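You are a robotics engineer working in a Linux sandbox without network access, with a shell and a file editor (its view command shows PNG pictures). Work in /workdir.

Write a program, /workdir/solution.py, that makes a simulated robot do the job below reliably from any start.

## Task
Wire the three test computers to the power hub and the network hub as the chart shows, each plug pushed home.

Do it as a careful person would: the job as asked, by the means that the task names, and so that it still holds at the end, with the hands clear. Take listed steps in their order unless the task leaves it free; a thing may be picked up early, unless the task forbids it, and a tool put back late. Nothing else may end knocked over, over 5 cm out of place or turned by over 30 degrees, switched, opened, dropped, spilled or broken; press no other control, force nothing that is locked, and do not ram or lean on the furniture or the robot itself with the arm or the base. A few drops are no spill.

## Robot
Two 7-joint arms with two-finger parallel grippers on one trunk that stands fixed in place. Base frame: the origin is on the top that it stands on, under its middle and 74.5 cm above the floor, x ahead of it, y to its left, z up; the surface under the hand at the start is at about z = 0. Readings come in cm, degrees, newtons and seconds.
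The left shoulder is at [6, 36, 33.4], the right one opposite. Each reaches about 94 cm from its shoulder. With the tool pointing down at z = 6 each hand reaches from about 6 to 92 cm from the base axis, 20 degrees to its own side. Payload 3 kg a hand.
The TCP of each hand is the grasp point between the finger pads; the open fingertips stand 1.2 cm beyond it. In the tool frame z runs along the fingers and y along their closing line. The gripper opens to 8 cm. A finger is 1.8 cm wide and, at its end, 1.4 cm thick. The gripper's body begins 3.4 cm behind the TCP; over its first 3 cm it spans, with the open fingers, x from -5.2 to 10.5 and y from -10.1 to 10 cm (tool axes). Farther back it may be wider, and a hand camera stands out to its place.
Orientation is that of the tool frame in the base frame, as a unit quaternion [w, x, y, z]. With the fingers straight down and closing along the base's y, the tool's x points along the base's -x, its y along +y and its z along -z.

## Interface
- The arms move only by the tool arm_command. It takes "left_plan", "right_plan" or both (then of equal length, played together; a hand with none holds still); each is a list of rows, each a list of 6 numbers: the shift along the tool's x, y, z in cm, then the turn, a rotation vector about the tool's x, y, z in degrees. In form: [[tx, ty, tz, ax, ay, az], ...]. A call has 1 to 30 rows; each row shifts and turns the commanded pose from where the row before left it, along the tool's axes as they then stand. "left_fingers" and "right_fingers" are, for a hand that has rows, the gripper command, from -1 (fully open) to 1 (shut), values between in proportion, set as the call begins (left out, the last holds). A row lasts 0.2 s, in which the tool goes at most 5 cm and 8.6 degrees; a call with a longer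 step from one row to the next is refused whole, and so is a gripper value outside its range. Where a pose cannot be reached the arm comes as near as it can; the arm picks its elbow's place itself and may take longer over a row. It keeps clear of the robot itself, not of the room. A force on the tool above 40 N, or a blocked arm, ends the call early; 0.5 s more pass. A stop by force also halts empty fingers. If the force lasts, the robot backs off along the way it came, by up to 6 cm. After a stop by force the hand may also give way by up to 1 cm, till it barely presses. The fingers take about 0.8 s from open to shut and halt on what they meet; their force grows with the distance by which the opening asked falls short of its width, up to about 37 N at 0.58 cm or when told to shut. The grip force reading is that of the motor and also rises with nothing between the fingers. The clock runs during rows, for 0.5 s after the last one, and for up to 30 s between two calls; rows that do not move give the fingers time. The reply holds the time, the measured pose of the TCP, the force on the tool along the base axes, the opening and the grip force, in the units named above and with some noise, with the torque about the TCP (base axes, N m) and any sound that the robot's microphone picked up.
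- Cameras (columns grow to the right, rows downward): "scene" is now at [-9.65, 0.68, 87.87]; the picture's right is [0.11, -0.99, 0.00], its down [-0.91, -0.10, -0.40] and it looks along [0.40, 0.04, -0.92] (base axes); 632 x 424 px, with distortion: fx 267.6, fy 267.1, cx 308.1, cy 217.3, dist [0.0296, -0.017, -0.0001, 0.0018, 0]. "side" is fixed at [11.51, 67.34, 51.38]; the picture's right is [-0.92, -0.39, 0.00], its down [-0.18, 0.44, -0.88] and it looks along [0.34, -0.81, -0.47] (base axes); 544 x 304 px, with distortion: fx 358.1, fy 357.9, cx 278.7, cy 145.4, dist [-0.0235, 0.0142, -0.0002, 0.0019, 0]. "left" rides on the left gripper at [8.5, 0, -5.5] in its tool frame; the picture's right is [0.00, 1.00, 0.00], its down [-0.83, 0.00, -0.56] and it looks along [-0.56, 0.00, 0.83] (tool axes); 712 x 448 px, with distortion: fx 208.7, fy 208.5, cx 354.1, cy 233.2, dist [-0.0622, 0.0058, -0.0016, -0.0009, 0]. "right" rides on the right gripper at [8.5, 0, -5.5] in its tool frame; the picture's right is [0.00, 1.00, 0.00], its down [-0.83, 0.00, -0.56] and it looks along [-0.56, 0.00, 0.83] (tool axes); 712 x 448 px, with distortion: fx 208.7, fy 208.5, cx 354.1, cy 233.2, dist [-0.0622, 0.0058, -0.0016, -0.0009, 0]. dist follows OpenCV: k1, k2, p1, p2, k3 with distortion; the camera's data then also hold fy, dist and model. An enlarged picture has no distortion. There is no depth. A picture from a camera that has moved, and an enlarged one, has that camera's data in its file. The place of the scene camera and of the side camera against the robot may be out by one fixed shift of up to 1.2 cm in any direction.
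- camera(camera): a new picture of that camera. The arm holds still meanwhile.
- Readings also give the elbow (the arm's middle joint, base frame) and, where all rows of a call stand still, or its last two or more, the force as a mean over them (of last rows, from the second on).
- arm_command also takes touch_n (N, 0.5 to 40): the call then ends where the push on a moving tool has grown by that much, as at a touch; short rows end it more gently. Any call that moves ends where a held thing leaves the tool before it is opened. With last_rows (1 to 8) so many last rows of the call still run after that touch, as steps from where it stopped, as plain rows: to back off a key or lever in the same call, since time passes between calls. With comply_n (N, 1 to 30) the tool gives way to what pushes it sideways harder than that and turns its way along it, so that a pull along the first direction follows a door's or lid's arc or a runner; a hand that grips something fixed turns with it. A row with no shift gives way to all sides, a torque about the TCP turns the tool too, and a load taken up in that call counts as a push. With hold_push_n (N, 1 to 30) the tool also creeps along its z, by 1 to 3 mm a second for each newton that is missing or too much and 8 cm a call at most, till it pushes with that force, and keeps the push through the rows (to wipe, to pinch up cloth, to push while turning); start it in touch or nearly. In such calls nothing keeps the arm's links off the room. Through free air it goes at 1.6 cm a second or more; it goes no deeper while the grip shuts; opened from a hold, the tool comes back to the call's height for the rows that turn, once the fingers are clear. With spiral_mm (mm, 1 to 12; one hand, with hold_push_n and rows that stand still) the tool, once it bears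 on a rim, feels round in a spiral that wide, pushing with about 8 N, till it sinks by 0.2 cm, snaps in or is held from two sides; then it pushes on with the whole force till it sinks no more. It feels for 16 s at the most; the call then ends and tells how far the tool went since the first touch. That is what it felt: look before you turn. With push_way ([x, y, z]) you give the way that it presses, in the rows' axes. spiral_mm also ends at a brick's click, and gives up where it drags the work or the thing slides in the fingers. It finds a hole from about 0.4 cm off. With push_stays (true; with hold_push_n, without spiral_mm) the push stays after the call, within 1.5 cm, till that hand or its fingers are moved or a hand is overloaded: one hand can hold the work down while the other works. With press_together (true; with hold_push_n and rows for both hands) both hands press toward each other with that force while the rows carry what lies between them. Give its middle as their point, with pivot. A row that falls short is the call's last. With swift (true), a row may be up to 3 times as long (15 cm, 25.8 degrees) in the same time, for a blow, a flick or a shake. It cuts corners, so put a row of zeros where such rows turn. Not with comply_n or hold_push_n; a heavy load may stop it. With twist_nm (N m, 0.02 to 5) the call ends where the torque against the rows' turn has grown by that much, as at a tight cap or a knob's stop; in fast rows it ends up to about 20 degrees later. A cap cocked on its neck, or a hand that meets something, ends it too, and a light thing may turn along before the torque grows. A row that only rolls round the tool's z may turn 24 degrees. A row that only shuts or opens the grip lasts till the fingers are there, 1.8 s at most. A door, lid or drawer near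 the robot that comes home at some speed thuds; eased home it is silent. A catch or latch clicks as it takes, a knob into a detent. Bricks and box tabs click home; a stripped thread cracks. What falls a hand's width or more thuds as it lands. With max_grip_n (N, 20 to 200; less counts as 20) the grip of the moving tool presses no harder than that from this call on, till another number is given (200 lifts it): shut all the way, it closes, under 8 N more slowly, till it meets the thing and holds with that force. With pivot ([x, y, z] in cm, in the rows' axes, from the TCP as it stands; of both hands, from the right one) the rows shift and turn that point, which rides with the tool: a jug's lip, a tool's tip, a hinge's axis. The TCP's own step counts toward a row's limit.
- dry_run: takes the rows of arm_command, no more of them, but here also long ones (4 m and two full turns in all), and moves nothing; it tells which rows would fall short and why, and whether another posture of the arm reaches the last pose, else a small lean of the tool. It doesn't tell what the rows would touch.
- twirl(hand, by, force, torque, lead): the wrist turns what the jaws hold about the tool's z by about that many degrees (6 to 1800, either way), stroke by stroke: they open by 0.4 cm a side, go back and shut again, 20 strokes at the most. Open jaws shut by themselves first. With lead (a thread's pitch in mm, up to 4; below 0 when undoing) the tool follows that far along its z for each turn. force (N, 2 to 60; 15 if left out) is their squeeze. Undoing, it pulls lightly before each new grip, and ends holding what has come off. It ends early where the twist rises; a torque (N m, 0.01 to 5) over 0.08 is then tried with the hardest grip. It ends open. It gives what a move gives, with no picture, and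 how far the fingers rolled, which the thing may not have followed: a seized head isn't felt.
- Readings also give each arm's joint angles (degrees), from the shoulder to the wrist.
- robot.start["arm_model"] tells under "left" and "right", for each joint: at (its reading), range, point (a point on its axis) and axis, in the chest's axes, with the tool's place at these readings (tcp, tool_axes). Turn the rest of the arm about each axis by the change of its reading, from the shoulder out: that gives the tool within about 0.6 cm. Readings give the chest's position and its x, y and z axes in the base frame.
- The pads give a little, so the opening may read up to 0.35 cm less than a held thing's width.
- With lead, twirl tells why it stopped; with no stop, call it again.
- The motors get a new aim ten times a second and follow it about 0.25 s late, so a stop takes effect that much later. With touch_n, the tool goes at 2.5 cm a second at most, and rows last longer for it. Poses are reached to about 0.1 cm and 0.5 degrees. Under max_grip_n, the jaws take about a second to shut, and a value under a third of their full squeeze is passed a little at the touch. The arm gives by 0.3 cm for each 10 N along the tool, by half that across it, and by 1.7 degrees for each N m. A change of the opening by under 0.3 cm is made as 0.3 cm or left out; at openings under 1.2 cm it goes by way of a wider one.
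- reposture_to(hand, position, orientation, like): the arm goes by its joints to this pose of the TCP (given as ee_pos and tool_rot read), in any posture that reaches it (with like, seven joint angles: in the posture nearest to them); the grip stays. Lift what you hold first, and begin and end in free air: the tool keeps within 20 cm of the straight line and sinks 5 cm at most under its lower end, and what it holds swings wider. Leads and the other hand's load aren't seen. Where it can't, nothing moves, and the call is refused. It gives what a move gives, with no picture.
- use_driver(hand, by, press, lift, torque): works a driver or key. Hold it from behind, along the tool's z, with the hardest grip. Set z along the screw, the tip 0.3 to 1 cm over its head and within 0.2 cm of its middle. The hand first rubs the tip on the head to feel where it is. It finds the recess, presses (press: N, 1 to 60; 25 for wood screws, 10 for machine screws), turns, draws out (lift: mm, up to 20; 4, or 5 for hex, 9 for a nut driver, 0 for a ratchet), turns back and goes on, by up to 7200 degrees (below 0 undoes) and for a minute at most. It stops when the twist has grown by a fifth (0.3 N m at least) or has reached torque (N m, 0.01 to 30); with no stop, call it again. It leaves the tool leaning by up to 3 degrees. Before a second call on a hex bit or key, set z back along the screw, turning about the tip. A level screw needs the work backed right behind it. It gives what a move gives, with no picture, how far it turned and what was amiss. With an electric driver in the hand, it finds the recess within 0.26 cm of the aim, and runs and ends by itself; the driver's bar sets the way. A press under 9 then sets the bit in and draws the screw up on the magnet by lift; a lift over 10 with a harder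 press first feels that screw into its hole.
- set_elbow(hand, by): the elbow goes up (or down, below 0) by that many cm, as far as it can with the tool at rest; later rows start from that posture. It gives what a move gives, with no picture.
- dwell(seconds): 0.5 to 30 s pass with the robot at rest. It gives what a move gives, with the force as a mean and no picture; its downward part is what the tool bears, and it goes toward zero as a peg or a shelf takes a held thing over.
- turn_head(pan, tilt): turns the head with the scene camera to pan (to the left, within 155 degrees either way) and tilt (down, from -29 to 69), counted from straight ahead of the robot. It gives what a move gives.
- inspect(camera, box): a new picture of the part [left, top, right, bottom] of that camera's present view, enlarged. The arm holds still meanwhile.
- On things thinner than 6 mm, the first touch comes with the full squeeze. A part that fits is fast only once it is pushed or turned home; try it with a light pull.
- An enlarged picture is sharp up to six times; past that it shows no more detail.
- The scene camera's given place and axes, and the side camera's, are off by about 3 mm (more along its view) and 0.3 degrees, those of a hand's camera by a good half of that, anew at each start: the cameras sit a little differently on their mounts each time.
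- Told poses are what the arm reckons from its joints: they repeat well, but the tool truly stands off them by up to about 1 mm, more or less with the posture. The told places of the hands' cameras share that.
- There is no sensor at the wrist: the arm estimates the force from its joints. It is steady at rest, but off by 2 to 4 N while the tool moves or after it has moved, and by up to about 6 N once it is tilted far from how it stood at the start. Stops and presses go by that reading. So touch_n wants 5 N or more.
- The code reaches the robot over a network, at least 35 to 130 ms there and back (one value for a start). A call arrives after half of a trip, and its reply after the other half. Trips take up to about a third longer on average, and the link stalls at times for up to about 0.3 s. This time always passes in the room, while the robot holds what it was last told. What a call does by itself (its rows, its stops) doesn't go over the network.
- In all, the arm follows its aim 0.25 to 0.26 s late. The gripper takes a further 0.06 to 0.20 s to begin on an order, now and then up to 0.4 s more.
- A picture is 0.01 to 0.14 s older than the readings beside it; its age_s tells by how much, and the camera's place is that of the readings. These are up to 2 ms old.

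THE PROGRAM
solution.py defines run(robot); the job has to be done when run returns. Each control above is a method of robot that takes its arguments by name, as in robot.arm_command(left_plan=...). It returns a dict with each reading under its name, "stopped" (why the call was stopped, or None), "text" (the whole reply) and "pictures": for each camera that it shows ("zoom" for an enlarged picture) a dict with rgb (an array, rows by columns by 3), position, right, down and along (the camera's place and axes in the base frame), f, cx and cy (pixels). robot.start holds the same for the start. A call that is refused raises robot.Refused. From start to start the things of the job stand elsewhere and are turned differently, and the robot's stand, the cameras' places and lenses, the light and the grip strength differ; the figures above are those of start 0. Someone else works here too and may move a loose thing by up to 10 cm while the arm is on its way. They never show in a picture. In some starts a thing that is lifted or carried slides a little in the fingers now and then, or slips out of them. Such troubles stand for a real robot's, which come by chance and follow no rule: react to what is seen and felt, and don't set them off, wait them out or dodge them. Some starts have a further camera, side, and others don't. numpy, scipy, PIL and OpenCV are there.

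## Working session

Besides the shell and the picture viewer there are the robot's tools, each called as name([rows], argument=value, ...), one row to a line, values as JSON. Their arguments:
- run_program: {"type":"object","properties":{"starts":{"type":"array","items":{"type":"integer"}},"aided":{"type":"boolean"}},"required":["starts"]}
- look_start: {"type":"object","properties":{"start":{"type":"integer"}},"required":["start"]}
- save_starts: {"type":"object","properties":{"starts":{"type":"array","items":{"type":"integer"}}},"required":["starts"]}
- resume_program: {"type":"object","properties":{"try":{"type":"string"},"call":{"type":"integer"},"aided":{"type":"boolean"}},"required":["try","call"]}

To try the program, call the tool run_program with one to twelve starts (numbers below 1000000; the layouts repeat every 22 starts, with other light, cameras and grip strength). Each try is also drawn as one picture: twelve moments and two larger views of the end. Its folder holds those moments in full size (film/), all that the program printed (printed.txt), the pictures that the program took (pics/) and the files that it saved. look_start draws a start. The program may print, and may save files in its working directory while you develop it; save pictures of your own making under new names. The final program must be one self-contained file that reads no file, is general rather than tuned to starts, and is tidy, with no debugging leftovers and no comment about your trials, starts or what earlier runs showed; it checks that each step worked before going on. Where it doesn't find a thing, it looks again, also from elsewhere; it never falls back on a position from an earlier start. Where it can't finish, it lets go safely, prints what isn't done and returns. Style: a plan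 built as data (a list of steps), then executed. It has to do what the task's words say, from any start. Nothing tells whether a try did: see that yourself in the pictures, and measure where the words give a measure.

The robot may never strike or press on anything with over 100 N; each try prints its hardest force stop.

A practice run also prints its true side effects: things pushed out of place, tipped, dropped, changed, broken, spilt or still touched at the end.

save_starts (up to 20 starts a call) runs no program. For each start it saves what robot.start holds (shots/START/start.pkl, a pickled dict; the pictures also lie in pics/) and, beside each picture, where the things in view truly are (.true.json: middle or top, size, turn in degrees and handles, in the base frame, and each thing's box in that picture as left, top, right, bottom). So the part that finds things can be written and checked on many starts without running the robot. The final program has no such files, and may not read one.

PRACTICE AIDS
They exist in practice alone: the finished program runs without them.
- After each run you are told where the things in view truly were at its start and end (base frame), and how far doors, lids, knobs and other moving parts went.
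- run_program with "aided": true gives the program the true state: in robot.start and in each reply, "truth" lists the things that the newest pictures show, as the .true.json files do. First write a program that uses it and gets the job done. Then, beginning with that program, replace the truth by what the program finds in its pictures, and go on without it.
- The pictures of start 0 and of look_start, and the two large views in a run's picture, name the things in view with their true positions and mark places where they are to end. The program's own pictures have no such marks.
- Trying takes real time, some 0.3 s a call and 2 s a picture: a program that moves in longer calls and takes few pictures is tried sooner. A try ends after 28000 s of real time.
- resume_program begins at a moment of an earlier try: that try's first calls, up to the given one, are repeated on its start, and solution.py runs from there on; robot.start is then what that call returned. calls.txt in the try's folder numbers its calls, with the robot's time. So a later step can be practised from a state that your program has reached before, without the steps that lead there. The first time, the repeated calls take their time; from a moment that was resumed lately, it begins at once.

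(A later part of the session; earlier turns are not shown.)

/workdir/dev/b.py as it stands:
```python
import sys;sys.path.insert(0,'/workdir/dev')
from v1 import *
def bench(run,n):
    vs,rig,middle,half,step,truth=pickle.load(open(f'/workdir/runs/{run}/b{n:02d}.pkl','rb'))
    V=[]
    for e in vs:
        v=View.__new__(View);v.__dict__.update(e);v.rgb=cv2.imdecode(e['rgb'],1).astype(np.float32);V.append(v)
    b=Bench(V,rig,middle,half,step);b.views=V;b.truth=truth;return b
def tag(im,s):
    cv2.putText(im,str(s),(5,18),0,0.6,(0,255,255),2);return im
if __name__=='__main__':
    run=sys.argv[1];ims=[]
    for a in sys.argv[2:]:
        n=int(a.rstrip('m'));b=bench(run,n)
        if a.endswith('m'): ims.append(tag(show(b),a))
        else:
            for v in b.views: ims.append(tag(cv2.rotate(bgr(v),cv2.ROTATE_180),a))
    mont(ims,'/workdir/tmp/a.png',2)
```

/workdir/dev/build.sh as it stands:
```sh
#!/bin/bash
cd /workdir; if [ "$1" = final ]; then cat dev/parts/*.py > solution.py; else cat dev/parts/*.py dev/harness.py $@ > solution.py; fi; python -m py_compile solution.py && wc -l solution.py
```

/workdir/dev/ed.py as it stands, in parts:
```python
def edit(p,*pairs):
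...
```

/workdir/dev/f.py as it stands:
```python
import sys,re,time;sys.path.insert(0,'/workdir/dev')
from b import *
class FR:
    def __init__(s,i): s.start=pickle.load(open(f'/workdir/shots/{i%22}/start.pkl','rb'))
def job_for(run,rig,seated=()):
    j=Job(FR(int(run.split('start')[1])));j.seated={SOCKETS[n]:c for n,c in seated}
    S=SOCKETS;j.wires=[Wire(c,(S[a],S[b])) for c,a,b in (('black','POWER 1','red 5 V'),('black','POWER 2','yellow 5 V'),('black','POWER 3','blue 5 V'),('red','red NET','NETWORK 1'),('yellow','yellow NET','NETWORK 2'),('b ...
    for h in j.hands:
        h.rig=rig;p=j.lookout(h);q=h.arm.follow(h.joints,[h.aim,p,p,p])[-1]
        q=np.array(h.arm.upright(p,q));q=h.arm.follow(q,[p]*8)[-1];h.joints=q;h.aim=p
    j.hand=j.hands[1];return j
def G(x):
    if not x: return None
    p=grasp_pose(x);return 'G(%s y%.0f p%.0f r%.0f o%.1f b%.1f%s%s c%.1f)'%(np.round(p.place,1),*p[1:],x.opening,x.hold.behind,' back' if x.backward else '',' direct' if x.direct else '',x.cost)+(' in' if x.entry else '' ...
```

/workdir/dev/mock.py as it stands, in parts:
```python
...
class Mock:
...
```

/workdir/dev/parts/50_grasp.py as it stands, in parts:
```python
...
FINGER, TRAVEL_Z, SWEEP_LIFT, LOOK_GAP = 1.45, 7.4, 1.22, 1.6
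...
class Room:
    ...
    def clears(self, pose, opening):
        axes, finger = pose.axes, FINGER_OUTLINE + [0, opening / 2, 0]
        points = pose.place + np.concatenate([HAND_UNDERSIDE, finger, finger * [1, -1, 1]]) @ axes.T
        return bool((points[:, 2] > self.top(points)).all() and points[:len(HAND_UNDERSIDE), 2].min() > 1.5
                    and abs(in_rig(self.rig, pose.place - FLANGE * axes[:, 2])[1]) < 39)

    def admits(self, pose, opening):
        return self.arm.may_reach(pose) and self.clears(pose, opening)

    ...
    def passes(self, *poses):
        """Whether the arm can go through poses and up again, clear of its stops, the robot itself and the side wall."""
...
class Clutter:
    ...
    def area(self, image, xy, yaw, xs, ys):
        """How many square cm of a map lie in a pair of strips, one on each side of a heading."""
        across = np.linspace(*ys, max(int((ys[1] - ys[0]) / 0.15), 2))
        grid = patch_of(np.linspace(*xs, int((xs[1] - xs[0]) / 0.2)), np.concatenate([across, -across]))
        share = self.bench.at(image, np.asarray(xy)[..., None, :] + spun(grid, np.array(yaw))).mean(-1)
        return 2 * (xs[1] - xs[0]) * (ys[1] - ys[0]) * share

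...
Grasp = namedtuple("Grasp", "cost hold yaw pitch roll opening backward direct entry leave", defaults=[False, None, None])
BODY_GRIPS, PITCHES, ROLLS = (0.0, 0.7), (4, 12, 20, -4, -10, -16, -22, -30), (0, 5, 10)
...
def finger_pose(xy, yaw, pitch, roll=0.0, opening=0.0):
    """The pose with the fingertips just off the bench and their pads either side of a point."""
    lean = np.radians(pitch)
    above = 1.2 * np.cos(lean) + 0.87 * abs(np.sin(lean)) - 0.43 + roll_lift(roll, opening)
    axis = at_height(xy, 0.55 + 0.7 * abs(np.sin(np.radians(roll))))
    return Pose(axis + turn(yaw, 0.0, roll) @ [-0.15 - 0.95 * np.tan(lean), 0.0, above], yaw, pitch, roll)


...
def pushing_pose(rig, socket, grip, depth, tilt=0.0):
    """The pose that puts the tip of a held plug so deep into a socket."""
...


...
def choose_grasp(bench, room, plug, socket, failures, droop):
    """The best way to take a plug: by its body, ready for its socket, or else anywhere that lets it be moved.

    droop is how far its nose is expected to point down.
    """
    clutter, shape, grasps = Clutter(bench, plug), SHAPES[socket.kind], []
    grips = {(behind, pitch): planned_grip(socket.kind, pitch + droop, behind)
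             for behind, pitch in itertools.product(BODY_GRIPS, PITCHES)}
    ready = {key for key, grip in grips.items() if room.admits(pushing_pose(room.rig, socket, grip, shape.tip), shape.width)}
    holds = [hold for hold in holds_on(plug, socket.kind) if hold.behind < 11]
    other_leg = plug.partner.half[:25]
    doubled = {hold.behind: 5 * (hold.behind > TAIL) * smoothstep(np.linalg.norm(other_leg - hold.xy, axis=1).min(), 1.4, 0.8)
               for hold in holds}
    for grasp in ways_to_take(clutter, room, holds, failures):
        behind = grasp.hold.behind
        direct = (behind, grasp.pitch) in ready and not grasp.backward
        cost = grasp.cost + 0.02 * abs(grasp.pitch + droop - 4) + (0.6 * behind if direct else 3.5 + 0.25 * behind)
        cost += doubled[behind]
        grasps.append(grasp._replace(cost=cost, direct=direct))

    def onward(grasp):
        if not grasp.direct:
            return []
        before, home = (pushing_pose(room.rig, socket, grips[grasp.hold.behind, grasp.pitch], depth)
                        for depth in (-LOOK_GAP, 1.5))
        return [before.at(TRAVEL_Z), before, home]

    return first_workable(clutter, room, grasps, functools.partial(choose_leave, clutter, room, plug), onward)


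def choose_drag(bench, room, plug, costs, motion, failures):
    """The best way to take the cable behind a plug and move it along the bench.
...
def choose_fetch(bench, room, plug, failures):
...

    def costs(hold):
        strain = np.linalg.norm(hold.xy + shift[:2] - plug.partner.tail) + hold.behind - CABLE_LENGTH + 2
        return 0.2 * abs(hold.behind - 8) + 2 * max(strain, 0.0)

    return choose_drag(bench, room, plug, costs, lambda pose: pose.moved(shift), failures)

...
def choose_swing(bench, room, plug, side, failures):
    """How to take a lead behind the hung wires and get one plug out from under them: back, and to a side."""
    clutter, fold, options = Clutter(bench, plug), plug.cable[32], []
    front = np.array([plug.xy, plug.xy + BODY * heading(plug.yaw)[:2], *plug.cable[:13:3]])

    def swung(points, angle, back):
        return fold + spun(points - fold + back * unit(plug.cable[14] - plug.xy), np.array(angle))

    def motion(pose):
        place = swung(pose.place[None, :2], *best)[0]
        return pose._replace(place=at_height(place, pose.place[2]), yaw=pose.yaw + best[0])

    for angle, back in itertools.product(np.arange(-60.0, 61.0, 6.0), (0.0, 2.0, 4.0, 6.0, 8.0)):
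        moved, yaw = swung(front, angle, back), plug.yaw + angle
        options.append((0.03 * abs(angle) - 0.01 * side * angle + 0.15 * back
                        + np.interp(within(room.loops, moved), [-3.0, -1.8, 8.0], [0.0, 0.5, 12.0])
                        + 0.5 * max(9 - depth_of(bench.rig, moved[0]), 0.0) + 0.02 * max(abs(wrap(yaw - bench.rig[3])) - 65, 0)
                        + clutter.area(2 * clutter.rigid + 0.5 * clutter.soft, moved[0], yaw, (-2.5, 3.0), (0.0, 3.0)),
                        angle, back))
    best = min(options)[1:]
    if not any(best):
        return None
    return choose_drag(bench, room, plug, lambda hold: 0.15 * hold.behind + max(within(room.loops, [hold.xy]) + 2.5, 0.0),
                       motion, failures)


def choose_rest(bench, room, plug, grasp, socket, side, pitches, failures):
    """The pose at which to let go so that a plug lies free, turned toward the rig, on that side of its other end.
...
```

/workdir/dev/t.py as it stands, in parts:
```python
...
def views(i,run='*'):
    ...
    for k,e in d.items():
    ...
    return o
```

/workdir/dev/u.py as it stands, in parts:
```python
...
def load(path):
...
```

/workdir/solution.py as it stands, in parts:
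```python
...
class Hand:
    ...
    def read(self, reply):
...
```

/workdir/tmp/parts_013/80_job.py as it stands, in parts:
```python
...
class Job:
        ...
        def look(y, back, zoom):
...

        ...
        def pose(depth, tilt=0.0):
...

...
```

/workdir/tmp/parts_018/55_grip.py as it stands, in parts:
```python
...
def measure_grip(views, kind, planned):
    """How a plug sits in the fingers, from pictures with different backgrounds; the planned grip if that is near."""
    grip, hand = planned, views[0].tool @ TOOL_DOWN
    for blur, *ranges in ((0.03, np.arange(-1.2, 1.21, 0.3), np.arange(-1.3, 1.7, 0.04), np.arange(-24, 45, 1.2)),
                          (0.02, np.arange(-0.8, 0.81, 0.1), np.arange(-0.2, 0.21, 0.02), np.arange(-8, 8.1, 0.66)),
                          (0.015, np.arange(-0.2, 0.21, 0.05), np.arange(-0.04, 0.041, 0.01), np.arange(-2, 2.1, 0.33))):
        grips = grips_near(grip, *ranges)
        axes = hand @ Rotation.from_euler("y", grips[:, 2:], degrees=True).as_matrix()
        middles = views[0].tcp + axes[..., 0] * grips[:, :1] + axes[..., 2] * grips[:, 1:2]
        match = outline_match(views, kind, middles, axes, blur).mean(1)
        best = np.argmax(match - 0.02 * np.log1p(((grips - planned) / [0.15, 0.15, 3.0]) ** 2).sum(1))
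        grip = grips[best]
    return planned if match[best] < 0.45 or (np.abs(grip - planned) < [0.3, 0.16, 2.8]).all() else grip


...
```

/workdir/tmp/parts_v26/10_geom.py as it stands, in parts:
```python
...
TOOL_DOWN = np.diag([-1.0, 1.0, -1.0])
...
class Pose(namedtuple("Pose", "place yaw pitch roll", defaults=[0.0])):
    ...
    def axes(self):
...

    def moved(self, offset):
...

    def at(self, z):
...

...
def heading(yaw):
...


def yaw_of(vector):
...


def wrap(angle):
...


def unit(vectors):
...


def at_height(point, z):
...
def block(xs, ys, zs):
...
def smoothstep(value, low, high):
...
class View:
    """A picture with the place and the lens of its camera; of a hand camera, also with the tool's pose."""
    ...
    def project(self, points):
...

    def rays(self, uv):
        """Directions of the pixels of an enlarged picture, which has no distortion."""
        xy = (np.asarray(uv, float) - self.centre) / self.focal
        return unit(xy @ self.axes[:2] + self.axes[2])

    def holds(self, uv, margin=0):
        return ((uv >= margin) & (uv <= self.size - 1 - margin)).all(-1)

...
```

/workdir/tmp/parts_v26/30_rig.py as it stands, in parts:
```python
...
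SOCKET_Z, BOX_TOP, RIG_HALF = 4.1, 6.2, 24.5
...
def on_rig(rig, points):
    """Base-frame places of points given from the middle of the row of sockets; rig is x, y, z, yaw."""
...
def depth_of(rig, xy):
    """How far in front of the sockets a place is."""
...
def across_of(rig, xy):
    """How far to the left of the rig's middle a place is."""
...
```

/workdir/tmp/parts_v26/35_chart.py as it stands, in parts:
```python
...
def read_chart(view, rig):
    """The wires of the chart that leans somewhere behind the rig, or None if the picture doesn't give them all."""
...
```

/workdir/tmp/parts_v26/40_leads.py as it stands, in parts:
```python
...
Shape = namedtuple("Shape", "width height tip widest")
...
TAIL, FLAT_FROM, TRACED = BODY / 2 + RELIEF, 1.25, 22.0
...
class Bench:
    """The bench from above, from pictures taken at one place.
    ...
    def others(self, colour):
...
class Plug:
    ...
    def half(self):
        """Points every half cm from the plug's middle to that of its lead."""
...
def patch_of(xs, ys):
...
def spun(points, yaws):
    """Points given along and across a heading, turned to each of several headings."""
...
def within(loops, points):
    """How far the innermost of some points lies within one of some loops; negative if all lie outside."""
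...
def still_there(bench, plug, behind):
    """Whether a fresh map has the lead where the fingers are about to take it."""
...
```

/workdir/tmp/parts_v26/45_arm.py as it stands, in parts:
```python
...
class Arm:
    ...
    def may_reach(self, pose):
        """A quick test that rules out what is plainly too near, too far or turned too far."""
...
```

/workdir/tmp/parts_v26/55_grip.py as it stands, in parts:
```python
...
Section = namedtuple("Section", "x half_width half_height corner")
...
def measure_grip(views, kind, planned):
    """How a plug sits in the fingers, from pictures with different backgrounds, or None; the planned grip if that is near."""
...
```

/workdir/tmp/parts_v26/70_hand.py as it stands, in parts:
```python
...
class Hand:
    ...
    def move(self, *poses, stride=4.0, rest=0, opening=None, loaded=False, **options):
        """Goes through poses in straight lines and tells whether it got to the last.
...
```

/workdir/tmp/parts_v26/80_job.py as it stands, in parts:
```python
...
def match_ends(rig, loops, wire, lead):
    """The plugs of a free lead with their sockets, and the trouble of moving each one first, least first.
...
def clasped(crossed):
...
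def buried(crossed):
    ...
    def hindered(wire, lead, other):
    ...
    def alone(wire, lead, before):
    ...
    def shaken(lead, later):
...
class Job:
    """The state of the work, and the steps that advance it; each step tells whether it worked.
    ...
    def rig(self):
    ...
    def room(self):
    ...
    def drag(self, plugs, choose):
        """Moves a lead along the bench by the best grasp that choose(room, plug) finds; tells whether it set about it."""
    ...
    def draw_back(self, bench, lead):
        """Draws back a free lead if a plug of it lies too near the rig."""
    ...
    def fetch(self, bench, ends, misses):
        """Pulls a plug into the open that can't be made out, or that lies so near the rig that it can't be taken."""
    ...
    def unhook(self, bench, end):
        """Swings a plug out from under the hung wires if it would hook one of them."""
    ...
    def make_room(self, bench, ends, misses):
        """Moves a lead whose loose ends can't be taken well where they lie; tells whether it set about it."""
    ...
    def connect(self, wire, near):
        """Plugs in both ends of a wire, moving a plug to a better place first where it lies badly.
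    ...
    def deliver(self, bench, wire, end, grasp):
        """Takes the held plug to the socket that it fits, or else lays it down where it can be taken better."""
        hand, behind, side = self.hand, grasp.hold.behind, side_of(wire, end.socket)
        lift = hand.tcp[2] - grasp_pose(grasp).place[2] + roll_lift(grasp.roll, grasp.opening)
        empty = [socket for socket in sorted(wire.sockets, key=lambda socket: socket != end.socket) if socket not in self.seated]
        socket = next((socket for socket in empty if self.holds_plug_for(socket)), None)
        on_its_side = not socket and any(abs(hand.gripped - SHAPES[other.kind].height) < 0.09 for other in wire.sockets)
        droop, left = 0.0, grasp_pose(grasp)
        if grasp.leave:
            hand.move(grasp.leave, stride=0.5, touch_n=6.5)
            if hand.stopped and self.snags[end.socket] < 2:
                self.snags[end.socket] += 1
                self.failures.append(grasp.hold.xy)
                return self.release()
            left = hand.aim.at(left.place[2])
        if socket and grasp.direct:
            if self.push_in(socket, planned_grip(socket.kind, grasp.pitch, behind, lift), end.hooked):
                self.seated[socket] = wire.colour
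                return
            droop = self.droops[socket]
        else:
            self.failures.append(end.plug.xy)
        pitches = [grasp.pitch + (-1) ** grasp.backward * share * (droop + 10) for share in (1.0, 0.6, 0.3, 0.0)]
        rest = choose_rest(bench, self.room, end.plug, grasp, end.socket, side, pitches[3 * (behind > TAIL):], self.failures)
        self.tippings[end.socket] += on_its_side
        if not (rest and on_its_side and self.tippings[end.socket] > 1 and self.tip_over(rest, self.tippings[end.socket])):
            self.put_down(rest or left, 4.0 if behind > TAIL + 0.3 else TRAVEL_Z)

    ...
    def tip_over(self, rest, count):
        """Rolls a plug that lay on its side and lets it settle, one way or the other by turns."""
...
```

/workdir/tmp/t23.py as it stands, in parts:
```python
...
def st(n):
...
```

```bash
cd /workdir; sed -n 30,70p dev/parts/45_arm.py; cat dev/parts/55_grip.py; awk 'length>125 {print FILENAME": "FNR": "length}' dev/parts/*.py; awk 'length>120' solution.py | wc -l; python -m pyflakes solution.py 2>&1 | head; python - <<'EOF'
import re,ast,collections
s=open('/workdir/solution.py').read();t=ast.parse(s)
names=collections.Counter(re.findall(r'[A-Za-z_]\w*',s))
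for n in ast.walk(t):
    if isinstance(n,(ast.FunctionDef,ast.ClassDef)) and names[n.name]<2: print('unused',n.name)
    if isinstance(n,ast.FunctionDef):
        used=collections.Counter(x.id for x in ast.walk(n) if isinstance(x,ast.Name) and isinstance(x.ctx,ast.Load))
        for x in ast.walk(n):
            if isinstance(x,ast.Name) and isinstance(x.ctx,ast.Store) and not used[x.id] and x.id!='_': print('local',n.name,x.id)
        for a in n.args.args:
            if not used[a.arg] and a.arg!='self': print('arg',n.name,a.arg)
for n in t.body:
    if isinstance(n,ast.Assign):
        for x in ast.walk(n.targets[0]):
            if isinstance(x,ast.Name) and names[x.id]<2: print('const',x.id)
EOF
```

```text
    def frames(self, joints):
        """The tool's place and axes, and a point on each joint's axis with its direction."""
        turns = Rotation.from_rotvec(self.hinges * (joints - self.at)[:, None], degrees=True).as_matrix()
        axes, origin, points, hinges = np.eye(3), np.zeros(3), [], []
        for point, hinge, spin in zip(self.points, self.hinges, turns):
            points.append(origin + axes @ point)
            hinges.append(axes @ hinge)
            axes = axes @ spin
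            origin = points[-1] - axes @ point
        return origin + axes @ self.tcp, axes @ self.tool, np.array(points), np.array(hinges)

    def follow(self, joints, poses):
        """The joint angles, step by step, along straight lines through poses."""
        course = [np.asarray(joints, float)]
        for pose in steps_between(poses, 2.0, 4.0) + [poses[-1]]:
            tcp, axes, points, hinges = self.frames(course[-1])
            effect = np.vstack([np.cross(hinges, tcp - points).T / 100, hinges.T])
            miss = np.append((pose.place - tcp) / 100, np.cross(axes.T, pose.axes.T).sum(0) / 2)
            course.append(course[-1] + np.degrees(effect.T @ np.linalg.solve(effect @ effect.T + 1e-5 * np.eye(6), miss)))
        return np.array(course)

    def within_range(self, course):
        """Whether a course keeps off the stops and the stretched elbow, and has no sudden swing."""
        low, high = np.minimum(self.range[0] + self.MARGINS, course[0]), np.maximum(self.range[1] - self.MARGINS, course[0])
        return bool(((course >= low) & (course <= high)).all() and course[:, 3].min() > 55
                    and np.abs(np.diff(course, axis=0)).max() < 25)

    def may_reach(self, pose):
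        """A quick test that rules out what is plainly too near, too far or turned too far."""
        flange = pose.place - FLANGE * pose.axes[:, 2] - self.shoulder
        span = np.linalg.norm(flange - WRIST * unit(at_height(flange, 0.0)))
        return 22.5 < span < 70 and -205 < self.side * (pose.yaw - yaw_of(flange)) < 115

    def upright(self, pose, joints):
        """Joint angles like the given ones, but with the elbow over the line from the shoulder to the hand."""
        bearing = yaw_of(pose.place - FLANGE * pose.axes[:, 2] - self.shoulder)
        return [-self.side * bearing, joints[1], 0.0, joints[3], 0.0, joints[5], self.side * (pose.yaw - bearing)]


# ------------------------------------------------------------------ how a plug sits in the fingers

Section = namedtuple("Section", "x half_width half_height corner")
SECTIONS = {"patch": (Section(2.54, 0.58, 0.41, 0.03), Section(1.38, 0.72, 0.58, 0.28), Section(-1.02, 0.69, 0.63, 0.29)),
            "flat": (Section(2.18, 0.6, 0.22, 0.03), Section(1.36, 0.8, 0.45, 0.24), Section(-1.12, 0.77, 0.44, 0.37)),
            "round": (Section(2.22, 0.26, 0.26, 0.26), Section(1.31, 0.57, 0.54, 0.26), Section(-1.0, 0.52, 0.57, 0.26))}
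SIGHT = 37.0


def section_edge(section, angles):
    """Points on the edge of a cross-section of a plug, at angles from its top, and the edge's direction there."""
    half = np.array([section.half_width, section.half_height])
    ways = half * np.stack([np.sin(np.radians(angles)), np.cos(np.radians(angles))], 1)
    points = 1.5 * ways
    for _ in range(8):
        out = points - np.clip(points, section.corner - half, half - section.corner)
        points = points - unit(ways) * (np.linalg.norm(out, axis=1, keepdims=True) - section.corner)
    return np.insert(points, 0, section.x, 1), np.cross(np.insert(unit(out), 0, 0.0, 1), [1.0, 0.0, 0.0])


def held_outline(kind):
    """The edges of a held plug that the hand's camera sees: 6 points on its tip, 10 on its brow and 12 on its heel."""
    angles = np.linspace(-36, 36, 6), np.linspace(-46, 46, 10), np.outer([1, -1], np.linspace(80, 145, 6)).ravel()
    return [np.concatenate(part) for part in zip(*map(section_edge, SECTIONS[kind], angles))]


def edge_match(view, uv, ways, blur):
    """How clearly a picture of the hand has edges that run through pixels in given directions, from 0 to 1."""
    sigma = blur * view.pixels_per_cm(view.tcp)
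    down, right = np.gradient(cv2.GaussianBlur(np.sqrt(view.rgb), (0, 0), sigma) * sigma, axis=(0, 1))
    slopes = np.dstack([(a * b).mean(-1) for a, b in ((right, right), (right, down), (down, down))])
    (x, y), (xx, xy, yy) = np.moveaxis(ways, -1, 0), np.moveaxis(sample(slopes.astype(np.float32), uv), -1, 0)
    across = np.sqrt(np.abs(y * y * xx - 2 * x * y * xy + x * x * yy))
    along = np.sqrt(np.abs(x * x * xx + 2 * x * y * xy + y * y * yy))
    step = np.maximum(across - along, 0) * view.holds(uv)
    return step / (step + 0.15)


def outline_match(views, kind, middles, axes, blur):
    """How well each point of a plug's outline shows in all of some like pictures, for many poses of the plug."""
    points, tangents = held_outline(kind)
    uv, on = (views[0].project(middles[:, None] + p @ np.swapaxes(axes, -1, -2)) for p in (points, points + 0.01 * tangents))
    match = np.min([edge_match(view, uv, unit(on - uv), blur) for view in views], 0)
    match[uv[:, 2, 1] < uv[:, 10, 1] + 3, :6] = 0.35
    return match


def grips_near(grip, far, across, pitches):
    """Grips that differ from one along the camera's line of sight, across it, and in pitch."""
    far, across, pitch = block(far, across, pitches).T
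    middle = (grip[0] + 1j * grip[1]) * np.exp(1j * np.radians(pitch))
    middle += (far + 1j * across) * np.exp(1j * np.radians(grip[2] + pitch - SIGHT))
    return np.stack([middle.real, middle.imag, grip[2] + pitch], 1)


def measure_grip(views, kind, planned):
    """How a plug sits in the fingers, from pictures with different backgrounds, or None; the planned grip if that is near."""
    grip, hand, pitches = planned, views[0].tool @ TOOL_DOWN, np.arange(max(planned[2] - 24, -42), 49, 1.2) - planned[2]
    for blur, *ranges in ((0.03, np.arange(-1.2, 1.21, 0.3), np.arange(-1.3, 1.7, 0.04), pitches),
                          (0.02, np.arange(-0.8, 0.81, 0.1), np.arange(-0.2, 0.21, 0.02), np.arange(-8, 8.1, 0.66)),
                          (0.015, np.arange(-0.2, 0.21, 0.05), np.arange(-0.04, 0.041, 0.01), np.arange(-2, 2.1, 0.33))):
        grips = grips_near(grip, *ranges)
        axes = hand @ Rotation.from_euler("y", grips[:, 2:], degrees=True).as_matrix()
        middles = views[0].tcp + axes[..., 0] * grips[:, :1] + axes[..., 2] * grips[:, 1:2]
        match = outline_match(views, kind, middles, axes, blur).mean(1)
        best = np.argmax(match - 0.02 * np.log1p(((grips - planned) / [0.15, 0.15, 3.0]) ** 2).sum(1))
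        grip = grips[best]
    if match[best] < 0.45:
        return None
    return planned if (np.abs(grip - planned) < [0.3, 0.16, 2.8]).all() else grip


def sits_home(view, rig, socket):
    """Whether a picture from behind shows a plug at a socket that hides even the top of the socket's pale rim."""
    half, top = MOUTHS[socket.kind]
    lines = block([0.0], socket.y + half * np.linspace(-0.4, 0.4, 5), top + np.arange(-0.2, 0.31, 0.02))
    pale = cv2.GaussianBlur(view.rgb, (0, 0), 0.015 * view.pixels_per_cm(socket_place(rig, socket))).min(-1)
    pale = sample(np.log(pale + 8), view.project(on_rig(rig, lines))).reshape(5, -1).mean(0)
    middles = on_rig(rig, block(np.linspace(-0.25, 0.1, 12) - BODY / 2, socket.y + np.linspace(-0.12, 0.12, 9), [0.0]))
    heel = outline_match([view], socket.kind, middles, turn(rig[3]), 0.02)[:, 16:].mean(1)
    return heel.max() > 0.35 and (pale[6:-6] - np.maximum(pale[:-12], pale[12:])).max() < 0.18
dev/parts/40_leads.py: 120: 127
dev/parts/50_grasp.py: 93: 127
dev/parts/50_grasp.py: 239: 126
dev/parts/50_grasp.py: 334: 127
dev/parts/55_grip.py: 59: 126
dev/parts/80_job.py: 80: 128
dev/parts/80_job.py: 389: 129
dev/parts/80_job.py: 480: 129
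44
python3.13: No module named pyflakes
unused rays
```

```bash
cd /workdir; cp solution.py tmp/before_tidy.py; awk 'length>120 {print FILENAME":"FNR":"$0}' dev/parts/*.py | sed 's/dev.parts.//'; python -m black --version 2>&1 | head -1
```

```text
35_chart.py:87:        beside = shade[top - int(1.5 * per_cm):top - int(0.8 * per_cm), [column - 11, column - 10, column + 10, column + 11]]
40_leads.py:6:SHAPES = {"flat": Shape(1.55, 0.9, 0.9, 1.64), "round": Shape(1.08, 1.08, 0.92, 1.38), "patch": Shape(1.4, 1.2, 1.3, 1.48)}
40_leads.py:44:        corners = on_rig(rig, block([-0.8, 12.0], [-RIG_HALF - 0.4, RIG_HALF + 0.4], np.array([0.0, BOX_TOP]) - SOCKET_Z))
40_leads.py:106:        self.kind = socket.kind if socket else "patch" if colour != "black" else "flat" if width > FLAT_FROM else "round"
40_leads.py:120:        return np.concatenate([np.linspace(self.xy, self.tail, 5, endpoint=False), self.cable[:len(self.cable) // 2 + 1][:33]])
40_leads.py:260:    return max((cv2.pointPolygonTest(np.float32(loop), (float(x), float(y)), True) for loop in loops for x, y in points),
45_arm.py:49:            course.append(course[-1] + np.degrees(effect.T @ np.linalg.solve(effect @ effect.T + 1e-5 * np.eye(6), miss)))
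45_arm.py:54:        low, high = np.minimum(self.range[0] + self.MARGINS, course[0]), np.maximum(self.range[1] - self.MARGINS, course[0])
50_grasp.py:29:        """The height to keep above: over the rig, its rail, the plugs in it, what stands beside the work, and the robot."""
50_grasp.py:52:        shift, pitch = (-2 * unit(reach), pose.pitch) if np.linalg.norm(reach) > 60 else (2 * heading(self.rig[3]), -10.0)
50_grasp.py:87:            if other.score > 0.55 and other.width > 0.8 and all(np.linalg.norm(other.xy - plug.xy) > 0.9 for plug in plugs):
50_grasp.py:93:        sides = plug.xy + spun(patch_of(np.arange(-3.0, 3.01, 0.1), np.array([-1, 1]) * (width / 2 + 0.2)), np.array(plug.yaw))
50_grasp.py:122:Grasp = namedtuple("Grasp", "cost hold yaw pitch roll opening backward direct entry leave", defaults=[False, None, None])
50_grasp.py:185:    barred = clutter.area(clutter.soft, leave.place[:2], yaw_of(way), (0.3 - np.linalg.norm(way), 0.9), (0.0, 1.0)) > 0.25
50_grasp.py:221:            path = [pose.at(TRAVEL_Z + 1), entry or pose, pose, leave or pose, (leave or pose).at(TRAVEL_Z), *onward(grasp)]
50_grasp.py:236:    ready = {key for key, grip in grips.items() if room.admits(pushing_pose(room.rig, socket, grip, shape.tip), shape.width)}
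50_grasp.py:239:    doubled = {hold.behind: 5 * (hold.behind > TAIL) * smoothstep(np.linalg.norm(other_leg - hold.xy, axis=1).min(), 1.4, 0.8)
50_grasp.py:278:    """The shift that takes a lead well clear of the rig, or None where it lies far enough or would only run into others."""
50_grasp.py:293:    """How to take the cable of a plug that can't be made out and pull it into the open, without straining its other end."""
50_grasp.py:313:            grasps += [Grasp(float(cost + 0.02 * abs(pitch - 4)), hold, yaw, pitch, 0.0, 0.0, False) for pitch in PITCHES
50_grasp.py:334:                        + 0.5 * max(9 - depth_of(bench.rig, moved[0]), 0.0) + 0.02 * max(abs(wrap(yaw - bench.rig[3])) - 65, 0)
50_grasp.py:340:    return choose_drag(bench, room, plug, lambda hold: 0.15 * hold.behind + max(within(room.loops, [hold.xy]) + 2.5, 0.0),
55_grip.py:6:SECTIONS = {"patch": (Section(2.54, 0.58, 0.41, 0.03), Section(1.38, 0.72, 0.58, 0.28), Section(-1.02, 0.69, 0.63, 0.29)),
55_grip.py:8:            "round": (Section(2.22, 0.26, 0.26, 0.26), Section(1.31, 0.57, 0.54, 0.26), Section(-1.0, 0.52, 0.57, 0.26))}
55_grip.py:44:    uv, on = (views[0].project(middles[:, None] + p @ np.swapaxes(axes, -1, -2)) for p in (points, points + 0.01 * tangents))
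55_grip.py:59:    """How a plug sits in the fingers, from pictures with different backgrounds, or None; the planned grip if that is near."""
55_grip.py:63:                          (0.015, np.arange(-0.2, 0.21, 0.05), np.arange(-0.04, 0.041, 0.01), np.arange(-2, 2.1, 0.33))):
80_job.py:43:        sockets = dict(zip(sorted(lead, key=lambda plug: -plug.width), sorted(wire.sockets, key=lambda socket: socket.kind)))
80_job.py:52:        trouble = (0.7 * max(3 - gap, 0) + 0.03 * way * max(10 - gap, 0) + 0.03 * max(gap - 18, 0) + 0.3 * max(span - 28, 0)
80_job.py:80:    away = {plug: (socket.y - across_of(rig, plug.xy)) * np.sign(across_of(rig, plug.xy) - middle) for plug, socket, *_ in ends}
80_job.py:98:        return match_ends(rig, loops, wire, lead)[0].trouble + np.interp(depths, [-3.5, 0, 4, 7], [0, 0.7, 0.8, 0.3]).sum()
80_job.py:102:        return 5.0 * sum(clasped(crossed[lead, a]) and buried(crossed[a, b]) for a, b in itertools.permutations(later, 2))
80_job.py:108:            total += alone(wire, lead, before) + shaken(lead, later) + sum(hindered(wire, lead, other) for other in later)
80_job.py:282:        """Moves a lead along the bench by the best grasp that choose(room, plug) finds; tells whether it set about it."""
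80_job.py:315:        return end.hooked and self.drag([end.plug], lambda room, plug: choose_swing(bench, room, plug, side, self.failures))
80_job.py:319:        return (ends and self.unhook(bench, ends[0]) or len(ends) == 2 and self.draw_back(bench, [end.plug for end in ends])
80_job.py:371:            if drags < 2 + 2 * len(self.seated.keys() & wire.sockets) + bool(misses) and self.make_room(bench, ends, misses):
80_job.py:389:        empty = [socket for socket in sorted(wire.sockets, key=lambda socket: socket != end.socket) if socket not in self.seated]
80_job.py:408:        rest = choose_rest(bench, self.room, end.plug, grasp, end.socket, side, pitches[3 * (behind > TAIL):], self.failures)
80_job.py:410:        if not (rest and on_its_side and self.tippings[end.socket] > 1 and self.tip_over(rest, self.tippings[end.socket])):
80_job.py:428:            if not still_there(Bench([hand.look(spot, 3.0)], self.rig, spot, (6.0, 6.0), 0.05), plug, grasp.hold.behind):
80_job.py:480:        hand.move(pose._replace(place=at_height(hand.aim.place, pose.place[2] + 0.1), yaw=hand.aim.yaw), stride=0.5, touch_n=9.0)
80_job.py:539:            return "snap" in self.sounds[heard:] and (self.sounds[-1] == "snap" or (home.place - hand.tcp) @ forward < 0.25)
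80_job.py:561:                hand.command([STILL] * 2, hold_push_n=25.0, spiral_mm=5.0, push_way=list(map(float, hand.axes.T @ forward)))
python3.13: No module named black
```

```bash
cd /workdir; cat > tmp/e.py <<'EOF'
from ed import edit
edit('parts/10_geom.py',(("    def rays(self, uv):","    def holds(self"),""))
edit('parts/35_chart.py',
("""        beside = shade[top - int(1.5 * per_cm):top - int(0.8 * per_cm), [column - 11, column - 10, column + 10, column + 11]]
""","""        beside = shade[top - int(1.5 * per_cm):top - int(0.8 * per_cm), column + np.array([-11, -10, 10, 11])]
"""))
edit('parts/40_leads.py',
("""SHAPES = {"flat": Shape(1.55, 0.9, 0.9, 1.64), "round": Shape(1.08, 1.08, 0.92, 1.38), "patch": Shape(1.4, 1.2, 1.3, 1.48)}
""","""SHAPES = {"flat": Shape(1.55, 0.9, 0.9, 1.64),
          "round": Shape(1.08, 1.08, 0.92, 1.38),
          "patch": Shape(1.4, 1.2, 1.3, 1.48)}
"""),
("""        corners = on_rig(rig, block([-0.8, 12.0], [-RIG_HALF - 0.4, RIG_HALF + 0.4], np.array([0.0, BOX_TOP]) - SOCKET_Z))
""","""        corners = on_rig(rig, block([-0.8, 12.0], [-RIG_HALF - 0.4, RIG_HALF + 0.4], [-SOCKET_Z, BOX_TOP - SOCKET_Z]))
"""),
("""        self.kind = socket.kind if socket else "patch" if colour != "black" else "flat" if width > FLAT_FROM else "round"
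""","""        by_looks = "patch" if colour != "black" else "flat" if width > FLAT_FROM else "round"
        self.kind = socket.kind if socket else by_looks
"""),
("""        return np.concatenate([np.linspace(self.xy, self.tail, 5, endpoint=False), self.cable[:len(self.cable) // 2 + 1][:33]])
""","""        cable = self.cable[:len(self.cable) // 2 + 1][:33]
        return np.concatenate([np.linspace(self.xy, self.tail, 5, endpoint=False), cable])
"""),
("""    return max((cv2.pointPolygonTest(np.float32(loop), (float(x), float(y)), True) for loop in loops for x, y in points),
               default=-np.inf)
""","""    return max((cv2.pointPolygonTest(np.float32(loop), (float(x), float(y)), True)
                for loop in loops for x, y in points), default=-np.inf)
"""))
edit('parts/45_arm.py',
("""            course.append(course[-1] + np.degrees(effect.T @ np.linalg.solve(effect @ effect.T + 1e-5 * np.eye(6), miss)))
""","""            step = effect.T @ np.linalg.solve(effect @ effect.T + 1e-5 * np.eye(6), miss)
            course.append(course[-1] + np.degrees(step))
"""),
("""        low, high = np.minimum(self.range[0] + self.MARGINS, course[0]), np.maximum(self.range[1] - self.MARGINS, course[0])
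""","""        low = np.minimum(self.range[0] + self.MARGINS, course[0])
        high = np.maximum(self.range[1] - self.MARGINS, course[0])
"""))
edit('parts/50_grasp.py',
("The height to keep above: over the rig, its rail, the plugs in it, what stands beside the work, and the robot.","The height to keep above: over the rig, its rail, its plugs, what stands beside the work, and the robot."),
("""        shift, pitch = (-2 * unit(reach), pose.pitch) if np.linalg.norm(reach) > 60 else (2 * heading(self.rig[3]), -10.0)
""","""        far = np.linalg.norm(reach) > 60
        shift, pitch = (-2 * unit(reach), pose.pitch) if far else (2 * heading(self.rig[3]), -10.0)
"""),
("""            if other.score > 0.55 and other.width > 0.8 and all(np.linalg.norm(other.xy - plug.xy) > 0.9 for plug in plugs):
""","""            apart = all(np.linalg.norm(other.xy - plug.xy) > 0.9 for plug in plugs)
            if apart and other.score > 0.55 and other.width > 0.8:
"""),
("""        sides = plug.xy + spun(patch_of(np.arange(-3.0, 3.01, 0.1), np.array([-1, 1]) * (width / 2 + 0.2)), np.array(plug.yaw))
""","""        half = width / 2 + 0.2
        sides = plug.xy + spun(patch_of(np.arange(-3.0, 3.01, 0.1), [-half, half]), np.array(plug.yaw))
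"""),
("""opening backward direct entry leave", defaults=[False, None, None])""","""opening backward direct entry leave",
                   defaults=[False, None, None])"""),
("""    barred = clutter.area(clutter.soft, leave.place[:2], yaw_of(way), (0.3 - np.linalg.norm(way), 0.9), (0.0, 1.0)) > 0.25
""","""    length = np.linalg.norm(way)
    barred = clutter.area(clutter.soft, leave.place[:2], yaw_of(way), (0.3 - length, 0.9), (0.0, 1.0)) > 0.25
"""),
("""            path = [pose.at(TRAVEL_Z + 1), entry or pose, pose, leave or pose, (leave or pose).at(TRAVEL_Z), *onward(grasp)]
            if room.clears(leave or pose, grasp.opening) and room.passes(*path):
""","""            last = leave or pose
            path = [pose.at(TRAVEL_Z + 1), entry or pose, pose, last, last.at(TRAVEL_Z), *onward(grasp)]
            if room.clears(last, grasp.opening) and room.passes(*path):
"""),
("""    ready = {key for key, grip in grips.items() if room.admits(pushing_pose(room.rig, socket, grip, shape.tip), shape.width)}
""","""    ready = {key for key, grip in grips.items()
             if room.admits(pushing_pose(room.rig, socket, grip, shape.tip), shape.width)}
"""),
("""    other_leg = plug.partner.half[:25]
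    doubled = {hold.behind: 5 * (hold.behind > TAIL) * smoothstep(np.linalg.norm(other_leg - hold.xy, axis=1).min(), 1.4, 0.8)
               for hold in holds}
""","""    to_other_leg = {hold.behind: np.linalg.norm(plug.partner.half[:25] - hold.xy, axis=1).min() for hold in holds}
"""),
("""        cost += doubled[behind]
""","""        cost += 5 * (behind > TAIL) * smoothstep(to_other_leg[behind], 1.4, 0.8)
"""),
("The shift that takes a lead well clear of the rig, or None where it lies far enough or would only run into others.","The shift that takes a lead well clear of the rig; None if it lies far enough or would run into others."),
("How to take the cable of a plug that can't be made out and pull it into the open, without straining its other end.","How to take the cable of a plug and pull it into the open, without straining its other end."),
("""            grasps += [Grasp(float(cost + 0.02 * abs(pitch - 4)), hold, yaw, pitch, 0.0, 0.0, False) for pitch in PITCHES
                       if room.arm.may_reach(finger_pose(hold.xy, yaw, pitch))]
""","""            grasps += [Grasp(float(cost + 0.02 * abs(pitch - 4)), hold, yaw, pitch, 0.0, 0.0, False)
                       for pitch in PITCHES if room.arm.may_reach(finger_pose(hold.xy, yaw, pitch))]
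"""),
("""                        + 0.5 * max(9 - depth_of(bench.rig, moved[0]), 0.0) + 0.02 * max(abs(wrap(yaw - bench.rig[3])) - 65, 0)
""","""                        + 0.5 * max(9 - depth_of(bench.rig, moved[0]), 0.0)
                        + 0.02 * max(abs(wrap(yaw - bench.rig[3])) - 65, 0)
"""),
("""    if not any(best):
        return None
    return choose_drag(bench, room, plug, lambda hold: 0.15 * hold.behind + max(within(room.loops, [hold.xy]) + 2.5, 0.0),
                       motion, failures)
""","""    return choose_drag(bench, room, plug, costs, motion, failures) if any(best) else None
"""),
("""    def motion(pose):
        place = swung(""","""    def costs(hold):
        return 0.15 * hold.behind + max(within(room.loops, [hold.xy]) + 2.5, 0.0)

    def motion(pose):
        place = swung("""))
edit('parts/55_grip.py',
(("SECTIONS = {","SIGHT = "),"""SECTIONS = {
    "patch": (Section(2.54, 0.58, 0.41, 0.03), Section(1.38, 0.72, 0.58, 0.28), Section(-1.02, 0.69, 0.63, 0.29)),
    "flat": (Section(2.18, 0.6, 0.22, 0.03), Section(1.36, 0.8, 0.45, 0.24), Section(-1.12, 0.77, 0.44, 0.37)),
    "round": (Section(2.22, 0.26, 0.26, 0.26), Section(1.31, 0.57, 0.54, 0.26), Section(-1.0, 0.52, 0.57, 0.26))}
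"""),
("""    uv, on = (views[0].project(middles[:, None] + p @ np.swapaxes(axes, -1, -2)) for p in (points, points + 0.01 * tangents))
""","""    uv, on = (views[0].project(middles[:, None] + p @ np.swapaxes(axes, -1, -2))
              for p in (points, points + 0.01 * tangents))
"""),
("How a plug sits in the fingers, from pictures with different backgrounds, or None; the planned grip if that is near.","How a plug sits in the fingers (as planned if nearly so), from pictures with different backgrounds, or None."),
(("    grip, hand, pitches = planned,","        grips = grips_near"),"""    grip, hand = planned, views[0].tool @ TOOL_DOWN
    pitches = np.arange(max(planned[2] - 24, -42), 49, 1.2) - planned[2]
    rounds = ((0.03, np.arange(-1.2, 1.21, 0.3), np.arange(-1.3, 1.7, 0.04), pitches),
              (0.02, np.arange(-0.8, 0.81, 0.1), np.arange(-0.2, 0.21, 0.02), np.arange(-8, 8.1, 0.66)),
              (0.015, np.arange(-0.2, 0.21, 0.05), np.arange(-0.04, 0.041, 0.01), np.arange(-2, 2.1, 0.33)))
    for blur, *ranges in rounds:
"""))
edit('parts/80_job.py',
("""        sockets = dict(zip(sorted(lead, key=lambda plug: -plug.width), sorted(wire.sockets, key=lambda socket: socket.kind)))
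""","""        sockets = dict(zip(sorted(lead, key=lambda plug: -plug.width),
                           sorted(wire.sockets, key=lambda socket: socket.kind)))
"""),
("""        trouble = (0.7 * max(3 - gap, 0) + 0.03 * way * max(10 - gap, 0) + 0.03 * max(gap - 18, 0) + 0.3 * max(span - 28, 0)
                   + min(pulls[plug], 1.0) + min(2 * pulls[plug.partner], 6.0) + 6.0 * plug.pinned)
""","""        trouble = (0.7 * max(3 - gap, 0) + 0.03 * way * max(10 - gap, 0) + 0.03 * max(gap - 18, 0)
                   + 0.3 * max(span - 28, 0) + min(pulls[plug], 1.0) + min(2 * pulls[plug.partner], 6.0)
                   + 6.0 * plug.pinned)
"""),
("""np.sign(across_of(rig, plug.xy) - middle) for plug, socket, *_ in ends}
""","""np.sign(across_of(rig, plug.xy) - middle)
            for plug, socket, *_ in ends}
"""),
("""        return match_ends(rig, loops, wire, lead)[0].trouble + np.interp(depths, [-3.5, 0, 4, 7], [0, 0.7, 0.8, 0.3]).sum()
""","""        covered = np.interp(depths, [-3.5, 0, 4, 7], [0, 0.7, 0.8, 0.3]).sum()
        return match_ends(rig, loops, wire, lead)[0].trouble + covered
"""),
("""        return 5.0 * sum(clasped(crossed[lead, a]) and buried(crossed[a, b]) for a, b in itertools.permutations(later, 2))
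""","""        \"\"\"A lead drags along one that it is clasped with, which upsets any that lies on top of that one.\"\"\"
        return 5.0 * sum(clasped(crossed[lead, a]) and buried(crossed[a, b])
                         for a, b in itertools.permutations(later, 2))
"""),
("""            total += alone(wire, lead, before) + shaken(lead, later) + sum(hindered(wire, lead, other) for other in later)
""","""            total += alone(wire, lead, before) + shaken(lead, later)
            total += sum(hindered(wire, lead, other) for other in later)
"""),
("Moves a lead along the bench by the best grasp that choose(room, plug) finds; tells whether it set about it.","Moves a lead along the bench by the best grasp that choose(room, plug) finds; tells whether there is one."),
("""        return end.hooked and self.drag([end.plug], lambda room, plug: choose_swing(bench, room, plug, side, self.failures))
""","""        return end.hooked and self.drag([end.plug],
                                        lambda room, plug: choose_swing(bench, room, plug, side, self.failures))
"""),
("""        return (ends and self.unhook(bench, ends[0]) or len(ends) == 2 and self.draw_back(bench, [end.plug for end in ends])
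""","""        return (ends and self.unhook(bench, ends[0])
                or len(ends) == 2 and self.draw_back(bench, [end.plug for end in ends])
"""),
("""            if drags < 2 + 2 * len(self.seated.keys() & wire.sockets) + bool(misses) and self.make_room(bench, ends, misses):
""","""            most_drags = 2 + 2 * len(self.seated.keys() & wire.sockets) + bool(misses)
            if drags < most_drags and self.make_room(bench, ends, misses):
"""),
("""        empty = [socket for socket in sorted(wire.sockets, key=lambda socket: socket != end.socket) if socket not in self.seated]
""","""        empty = sorted(set(wire.sockets) - set(self.seated), key=lambda socket: socket != end.socket)
"""),
("""        rest = choose_rest(bench, self.room, end.plug, grasp, end.socket, side, pitches[3 * (behind > TAIL):], self.failures)
        self.tippings[end.socket] += on_its_side
        if not (rest and on_its_side and self.tippings[end.socket] > 1 and self.tip_over(rest, self.tippings[end.socket])):
""","""        rest = choose_rest(bench, self.room, end.plug, grasp, end.socket, side, pitches, self.failures)
        self.tippings[end.socket] += on_its_side
        count = self.tippings[end.socket]
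        if not (rest and on_its_side and count > 1 and self.tip_over(rest, count)):
"""),
("""        pitches = [grasp.pitch + (-1) ** grasp.backward * share * (droop + 10) for share in (1.0, 0.6, 0.3, 0.0)]
""","""        shares = (0.0,) if behind > TAIL else (1.0, 0.6, 0.3, 0.0)
        pitches = [grasp.pitch + (-1) ** grasp.backward * share * (droop + 10) for share in shares]
"""),
("""            if not still_there(Bench([hand.look(spot, 3.0)], self.rig, spot, (6.0, 6.0), 0.05), plug, grasp.hold.behind):
""","""            fresh = Bench([hand.look(spot, 3.0)], self.rig, spot, (6.0, 6.0), 0.05)
            if not still_there(fresh, plug, grasp.hold.behind):
"""),
("""        hand.move(pose._replace(place=at_height(hand.aim.place, pose.place[2] + 0.1), yaw=hand.aim.yaw), stride=0.5, touch_n=9.0)
""","""        down = pose._replace(place=at_height(hand.aim.place, pose.place[2] + 0.1), yaw=hand.aim.yaw)
        hand.move(down, stride=0.5, touch_n=9.0)
"""),
("""            return "snap" in self.sounds[heard:] and (self.sounds[-1] == "snap" or (home.place - hand.tcp) @ forward < 0.25)
""","""            \"\"\"A pop after the snap was another plug's if the hand is still at the socket.\"\"\"
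            short = (home.place - hand.tcp) @ forward
            return "snap" in self.sounds[heard:] and (self.sounds[-1] == "snap" or short < 0.25)
"""),
("""hold_push_n=25.0, spiral_mm=5.0, push_way=list(map(float, hand.axes.T @ forward)))""","""hold_push_n=25.0, spiral_mm=5.0, push_way=(hand.axes.T @ forward).tolist())"""))
EOF
cd dev; PYTHONPATH=. python ../tmp/e.py; cd ..; dev/build.sh final;  awk 'length>120 {print FILENAME":"FNR":"$0}' dev/parts/*.py; cat dev/mock.py | head -70
```

```text
2134 solution.py
# smoke test: a kinematic mock robot; looking is replaced by stored maps
import sys,random;sys.path.insert(0,'/workdir/tmp')
from t14 import *
import solution as S_
class Mock:
    class Refused(Exception): pass
    def __init__(s,j,p): s.j=j;s.p=p;s.st={h.name:[h.aim.place.copy(),h.aim.axes.copy(),8.0] for h in j.hands};s.n=0
    def reply(s,stopped=None):
        o={'stopped':stopped,'heard':random.choice([None,None,'snap'])}
        for h in s.j.hands:
            p,R,w=s.st[h.name];x,y,z,ww=Rotation.from_matrix(R).as_quat()
            o.update({h.name+'_ee_pos':list(p),h.name+'_tool_rot':[ww,x,y,z],h.name+'_grip_width':w,h.name+'_joint angles':list(h.joints)})
        return o
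    def arm_command(s,**k):
        s.n+=1;n='left' if 'left_plan' in k else 'right';st=s.st[n];rows=k[n+'_plan'];assert 1<=len(rows)<=30
        import json;json.dumps(k)
        stop='touch_n' in k and random.random()<s.p
        for r in rows[:len(rows)//2] if stop else rows:
            assert np.linalg.norm(r[:3])<=5 and np.linalg.norm(r[3:])<=8.6
            st[0]=st[0]+st[1]@r[:3];st[1]=st[1]@Rotation.from_rotvec(r[3:],degrees=True).as_matrix()
        if n+'_fingers' in k: st[2]=max(4*(1-k[n+'_fingers']),random.choice([0.3,1.35,1.35,1.0,1.5]))
        return s.reply("on the row's line" if stop else None)
    def reposture_to(s,hand,position,orientation,like):
        w,x,y,z=orientation;s.st[hand][:2]=np.array(position),Rotation.from_quat([x,y,z,w]).as_matrix();return s.reply()
for a in sys.argv[1:] or ['030_start62:111:4','030_start62:38:3','029_start58:43:4']:
  for p in (0,0.3):
    b,j,w=state(a);m=Mock(j,p);j.robot=m
    for h in j.hands: h.robot=m;h.aim_axes=h.axes=h.aim.axes;h.tcp=h.aim.place;h.look=lambda *a:b.views[0]
    j.survey=lambda v=0:(j.come_up(v),b)[1];j.look_closely=lambda pose,plug:(j.hand.move(pose),(b,plug))[1]
    G_=Job.connect.__globals__;G_['still_there']=lambda *a:True;G_['measure_grip']=lambda v,k,g:g;G_['sits_home']=lambda *a:random.random()<0.8
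    r=j.connect(w,None);j.check_seats();j.stand_clear();print(a,p,r,m.n)
```

```bash
cd /workdir; time python dev/mock.py 030_start62:111:4 042_start108:46:2 042_start108:33:5; python tmp/t9.py 1 18 | cut -c1-100; cat > tmp/t25.py <<'EOF'
import sys,glob;sys.path.insert(0,'/workdir/tmp')
sys.argv=['x','030_start62:38:3']
from t23 import *
src=open('/workdir/dev/mock.py').read().split('for a in sys.argv')[0];exec(src)
b,j,e=st(3);m=Mock(j,0);j.robot=m
for h in j.hands: h.robot=m;h.aim_axes=h.axes=h.aim.axes;h.tcp=h.aim.place;h.look=lambda *a:b.views[0]
Job.connect.__globals__['still_there']=lambda *a:True
print(j.fetch(b,[e],2),m.n,j.failures,j.hand.tcp)
def V(vs):
    out=[]
    for e in vs:
        v=View.__new__(View);v.__dict__.update(e);v.rgb=cv2.imdecode(e['rgb'],1).astype(np.float32);out.append(v)
    return out
for f in sorted(glob.glob('/workdir/runs/042_start108/g*.pkl'))[:8]:
    vs,k,p,r=pickle.load(open(f,'rb'));print(measure_grip(V(vs),k,p),r)
EOF
python tmp/t25.py; ls runs/042_start108/pics | head -20
```

```text
030_start62:111:4 0 False 24
030_start62:111:4 0.3 False 29
042_start108:46:2 0 False 68
042_start108:46:2 0.3 False 68
042_start108:33:5 0 False 50
042_start108:33:5 0.3 False 71
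1 K2>1 red blu K3>3 yel K1>2 0.6 | K2 d4.0 [-4.9 -1.6] 1.4 ; red d5.4 [-3.6  0.3] 1.5
18 red blu K3>3 K2>2 K1>1 yel 0.5 | K3 d4.4 [-4.5 -2.9] 0.5 ; blu d5.3 [-3.7  0.3] 0.8 ; yel d2.5 [-
True 9 [] [32.475 -4.7   20.   ]
[ 0.352 -0.89  12.   ] [ 0.352 -0.89  12.   ]
[ 0.216 -0.89   4.   ] [ 0.216 -0.89   4.   ]
[ 0.216 -0.99   4.   ] [ 0.216 -0.99   4.   ]
[ 0.496 -1.08  20.   ] [ 0.496 -1.08  20.   ]
[ 0.216 -1.103  4.   ] [ 0.216 -1.103  4.   ]
[ 0.216 -1.103  4.   ] [ 0.216 -1.103  4.   ]
[ 0.916 -0.77   4.   ] [ 0.916 -0.77   4.   ]
[ 0.216 -0.87   4.   ] [ 0.216 -0.87   4.   ]
000_left.json
000_left.png
000_right.json
000_right.png
000_scene.json
000_scene.png
000_side.json
000_side.png
006_zoom.json
006_zoom.png
008_zoom.json
008_zoom.png
011_zoom.json
011_zoom.png
019_zoom.json
019_zoom.png
022_zoom.json
022_zoom.png
024_zoom.json
024_zoom.png
real	3m41.320s
user	3m45.616s
sys	0m1.618s
```

```bash
cd /workdir; python - <<'EOF'
import sys,json;sys.path.insert(0,'/workdir/dev')
from f import *
from PIL import Image
p=json.load(open('runs/042_start108/pics/022_zoom.json'));p['rgb']=np.array(Image.open('runs/042_start108/pics/022_zoom.png').convert('RGB'))
print([(w.colour,w.sockets[0].name,w.sockets[1].name) for w in read_chart(View(p),np.array([40.52,-6.98,4.11,0.1]))])
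EOF
dev/build.sh; rm -rf tmp/parts_v26; cp -r dev/parts tmp/parts_v26
```

```text
2248 solution.py
Traceback (most recent call last):
  File "<stdin>", line 5, in <module>
TypeError: 'NoneType' object is not iterable
```

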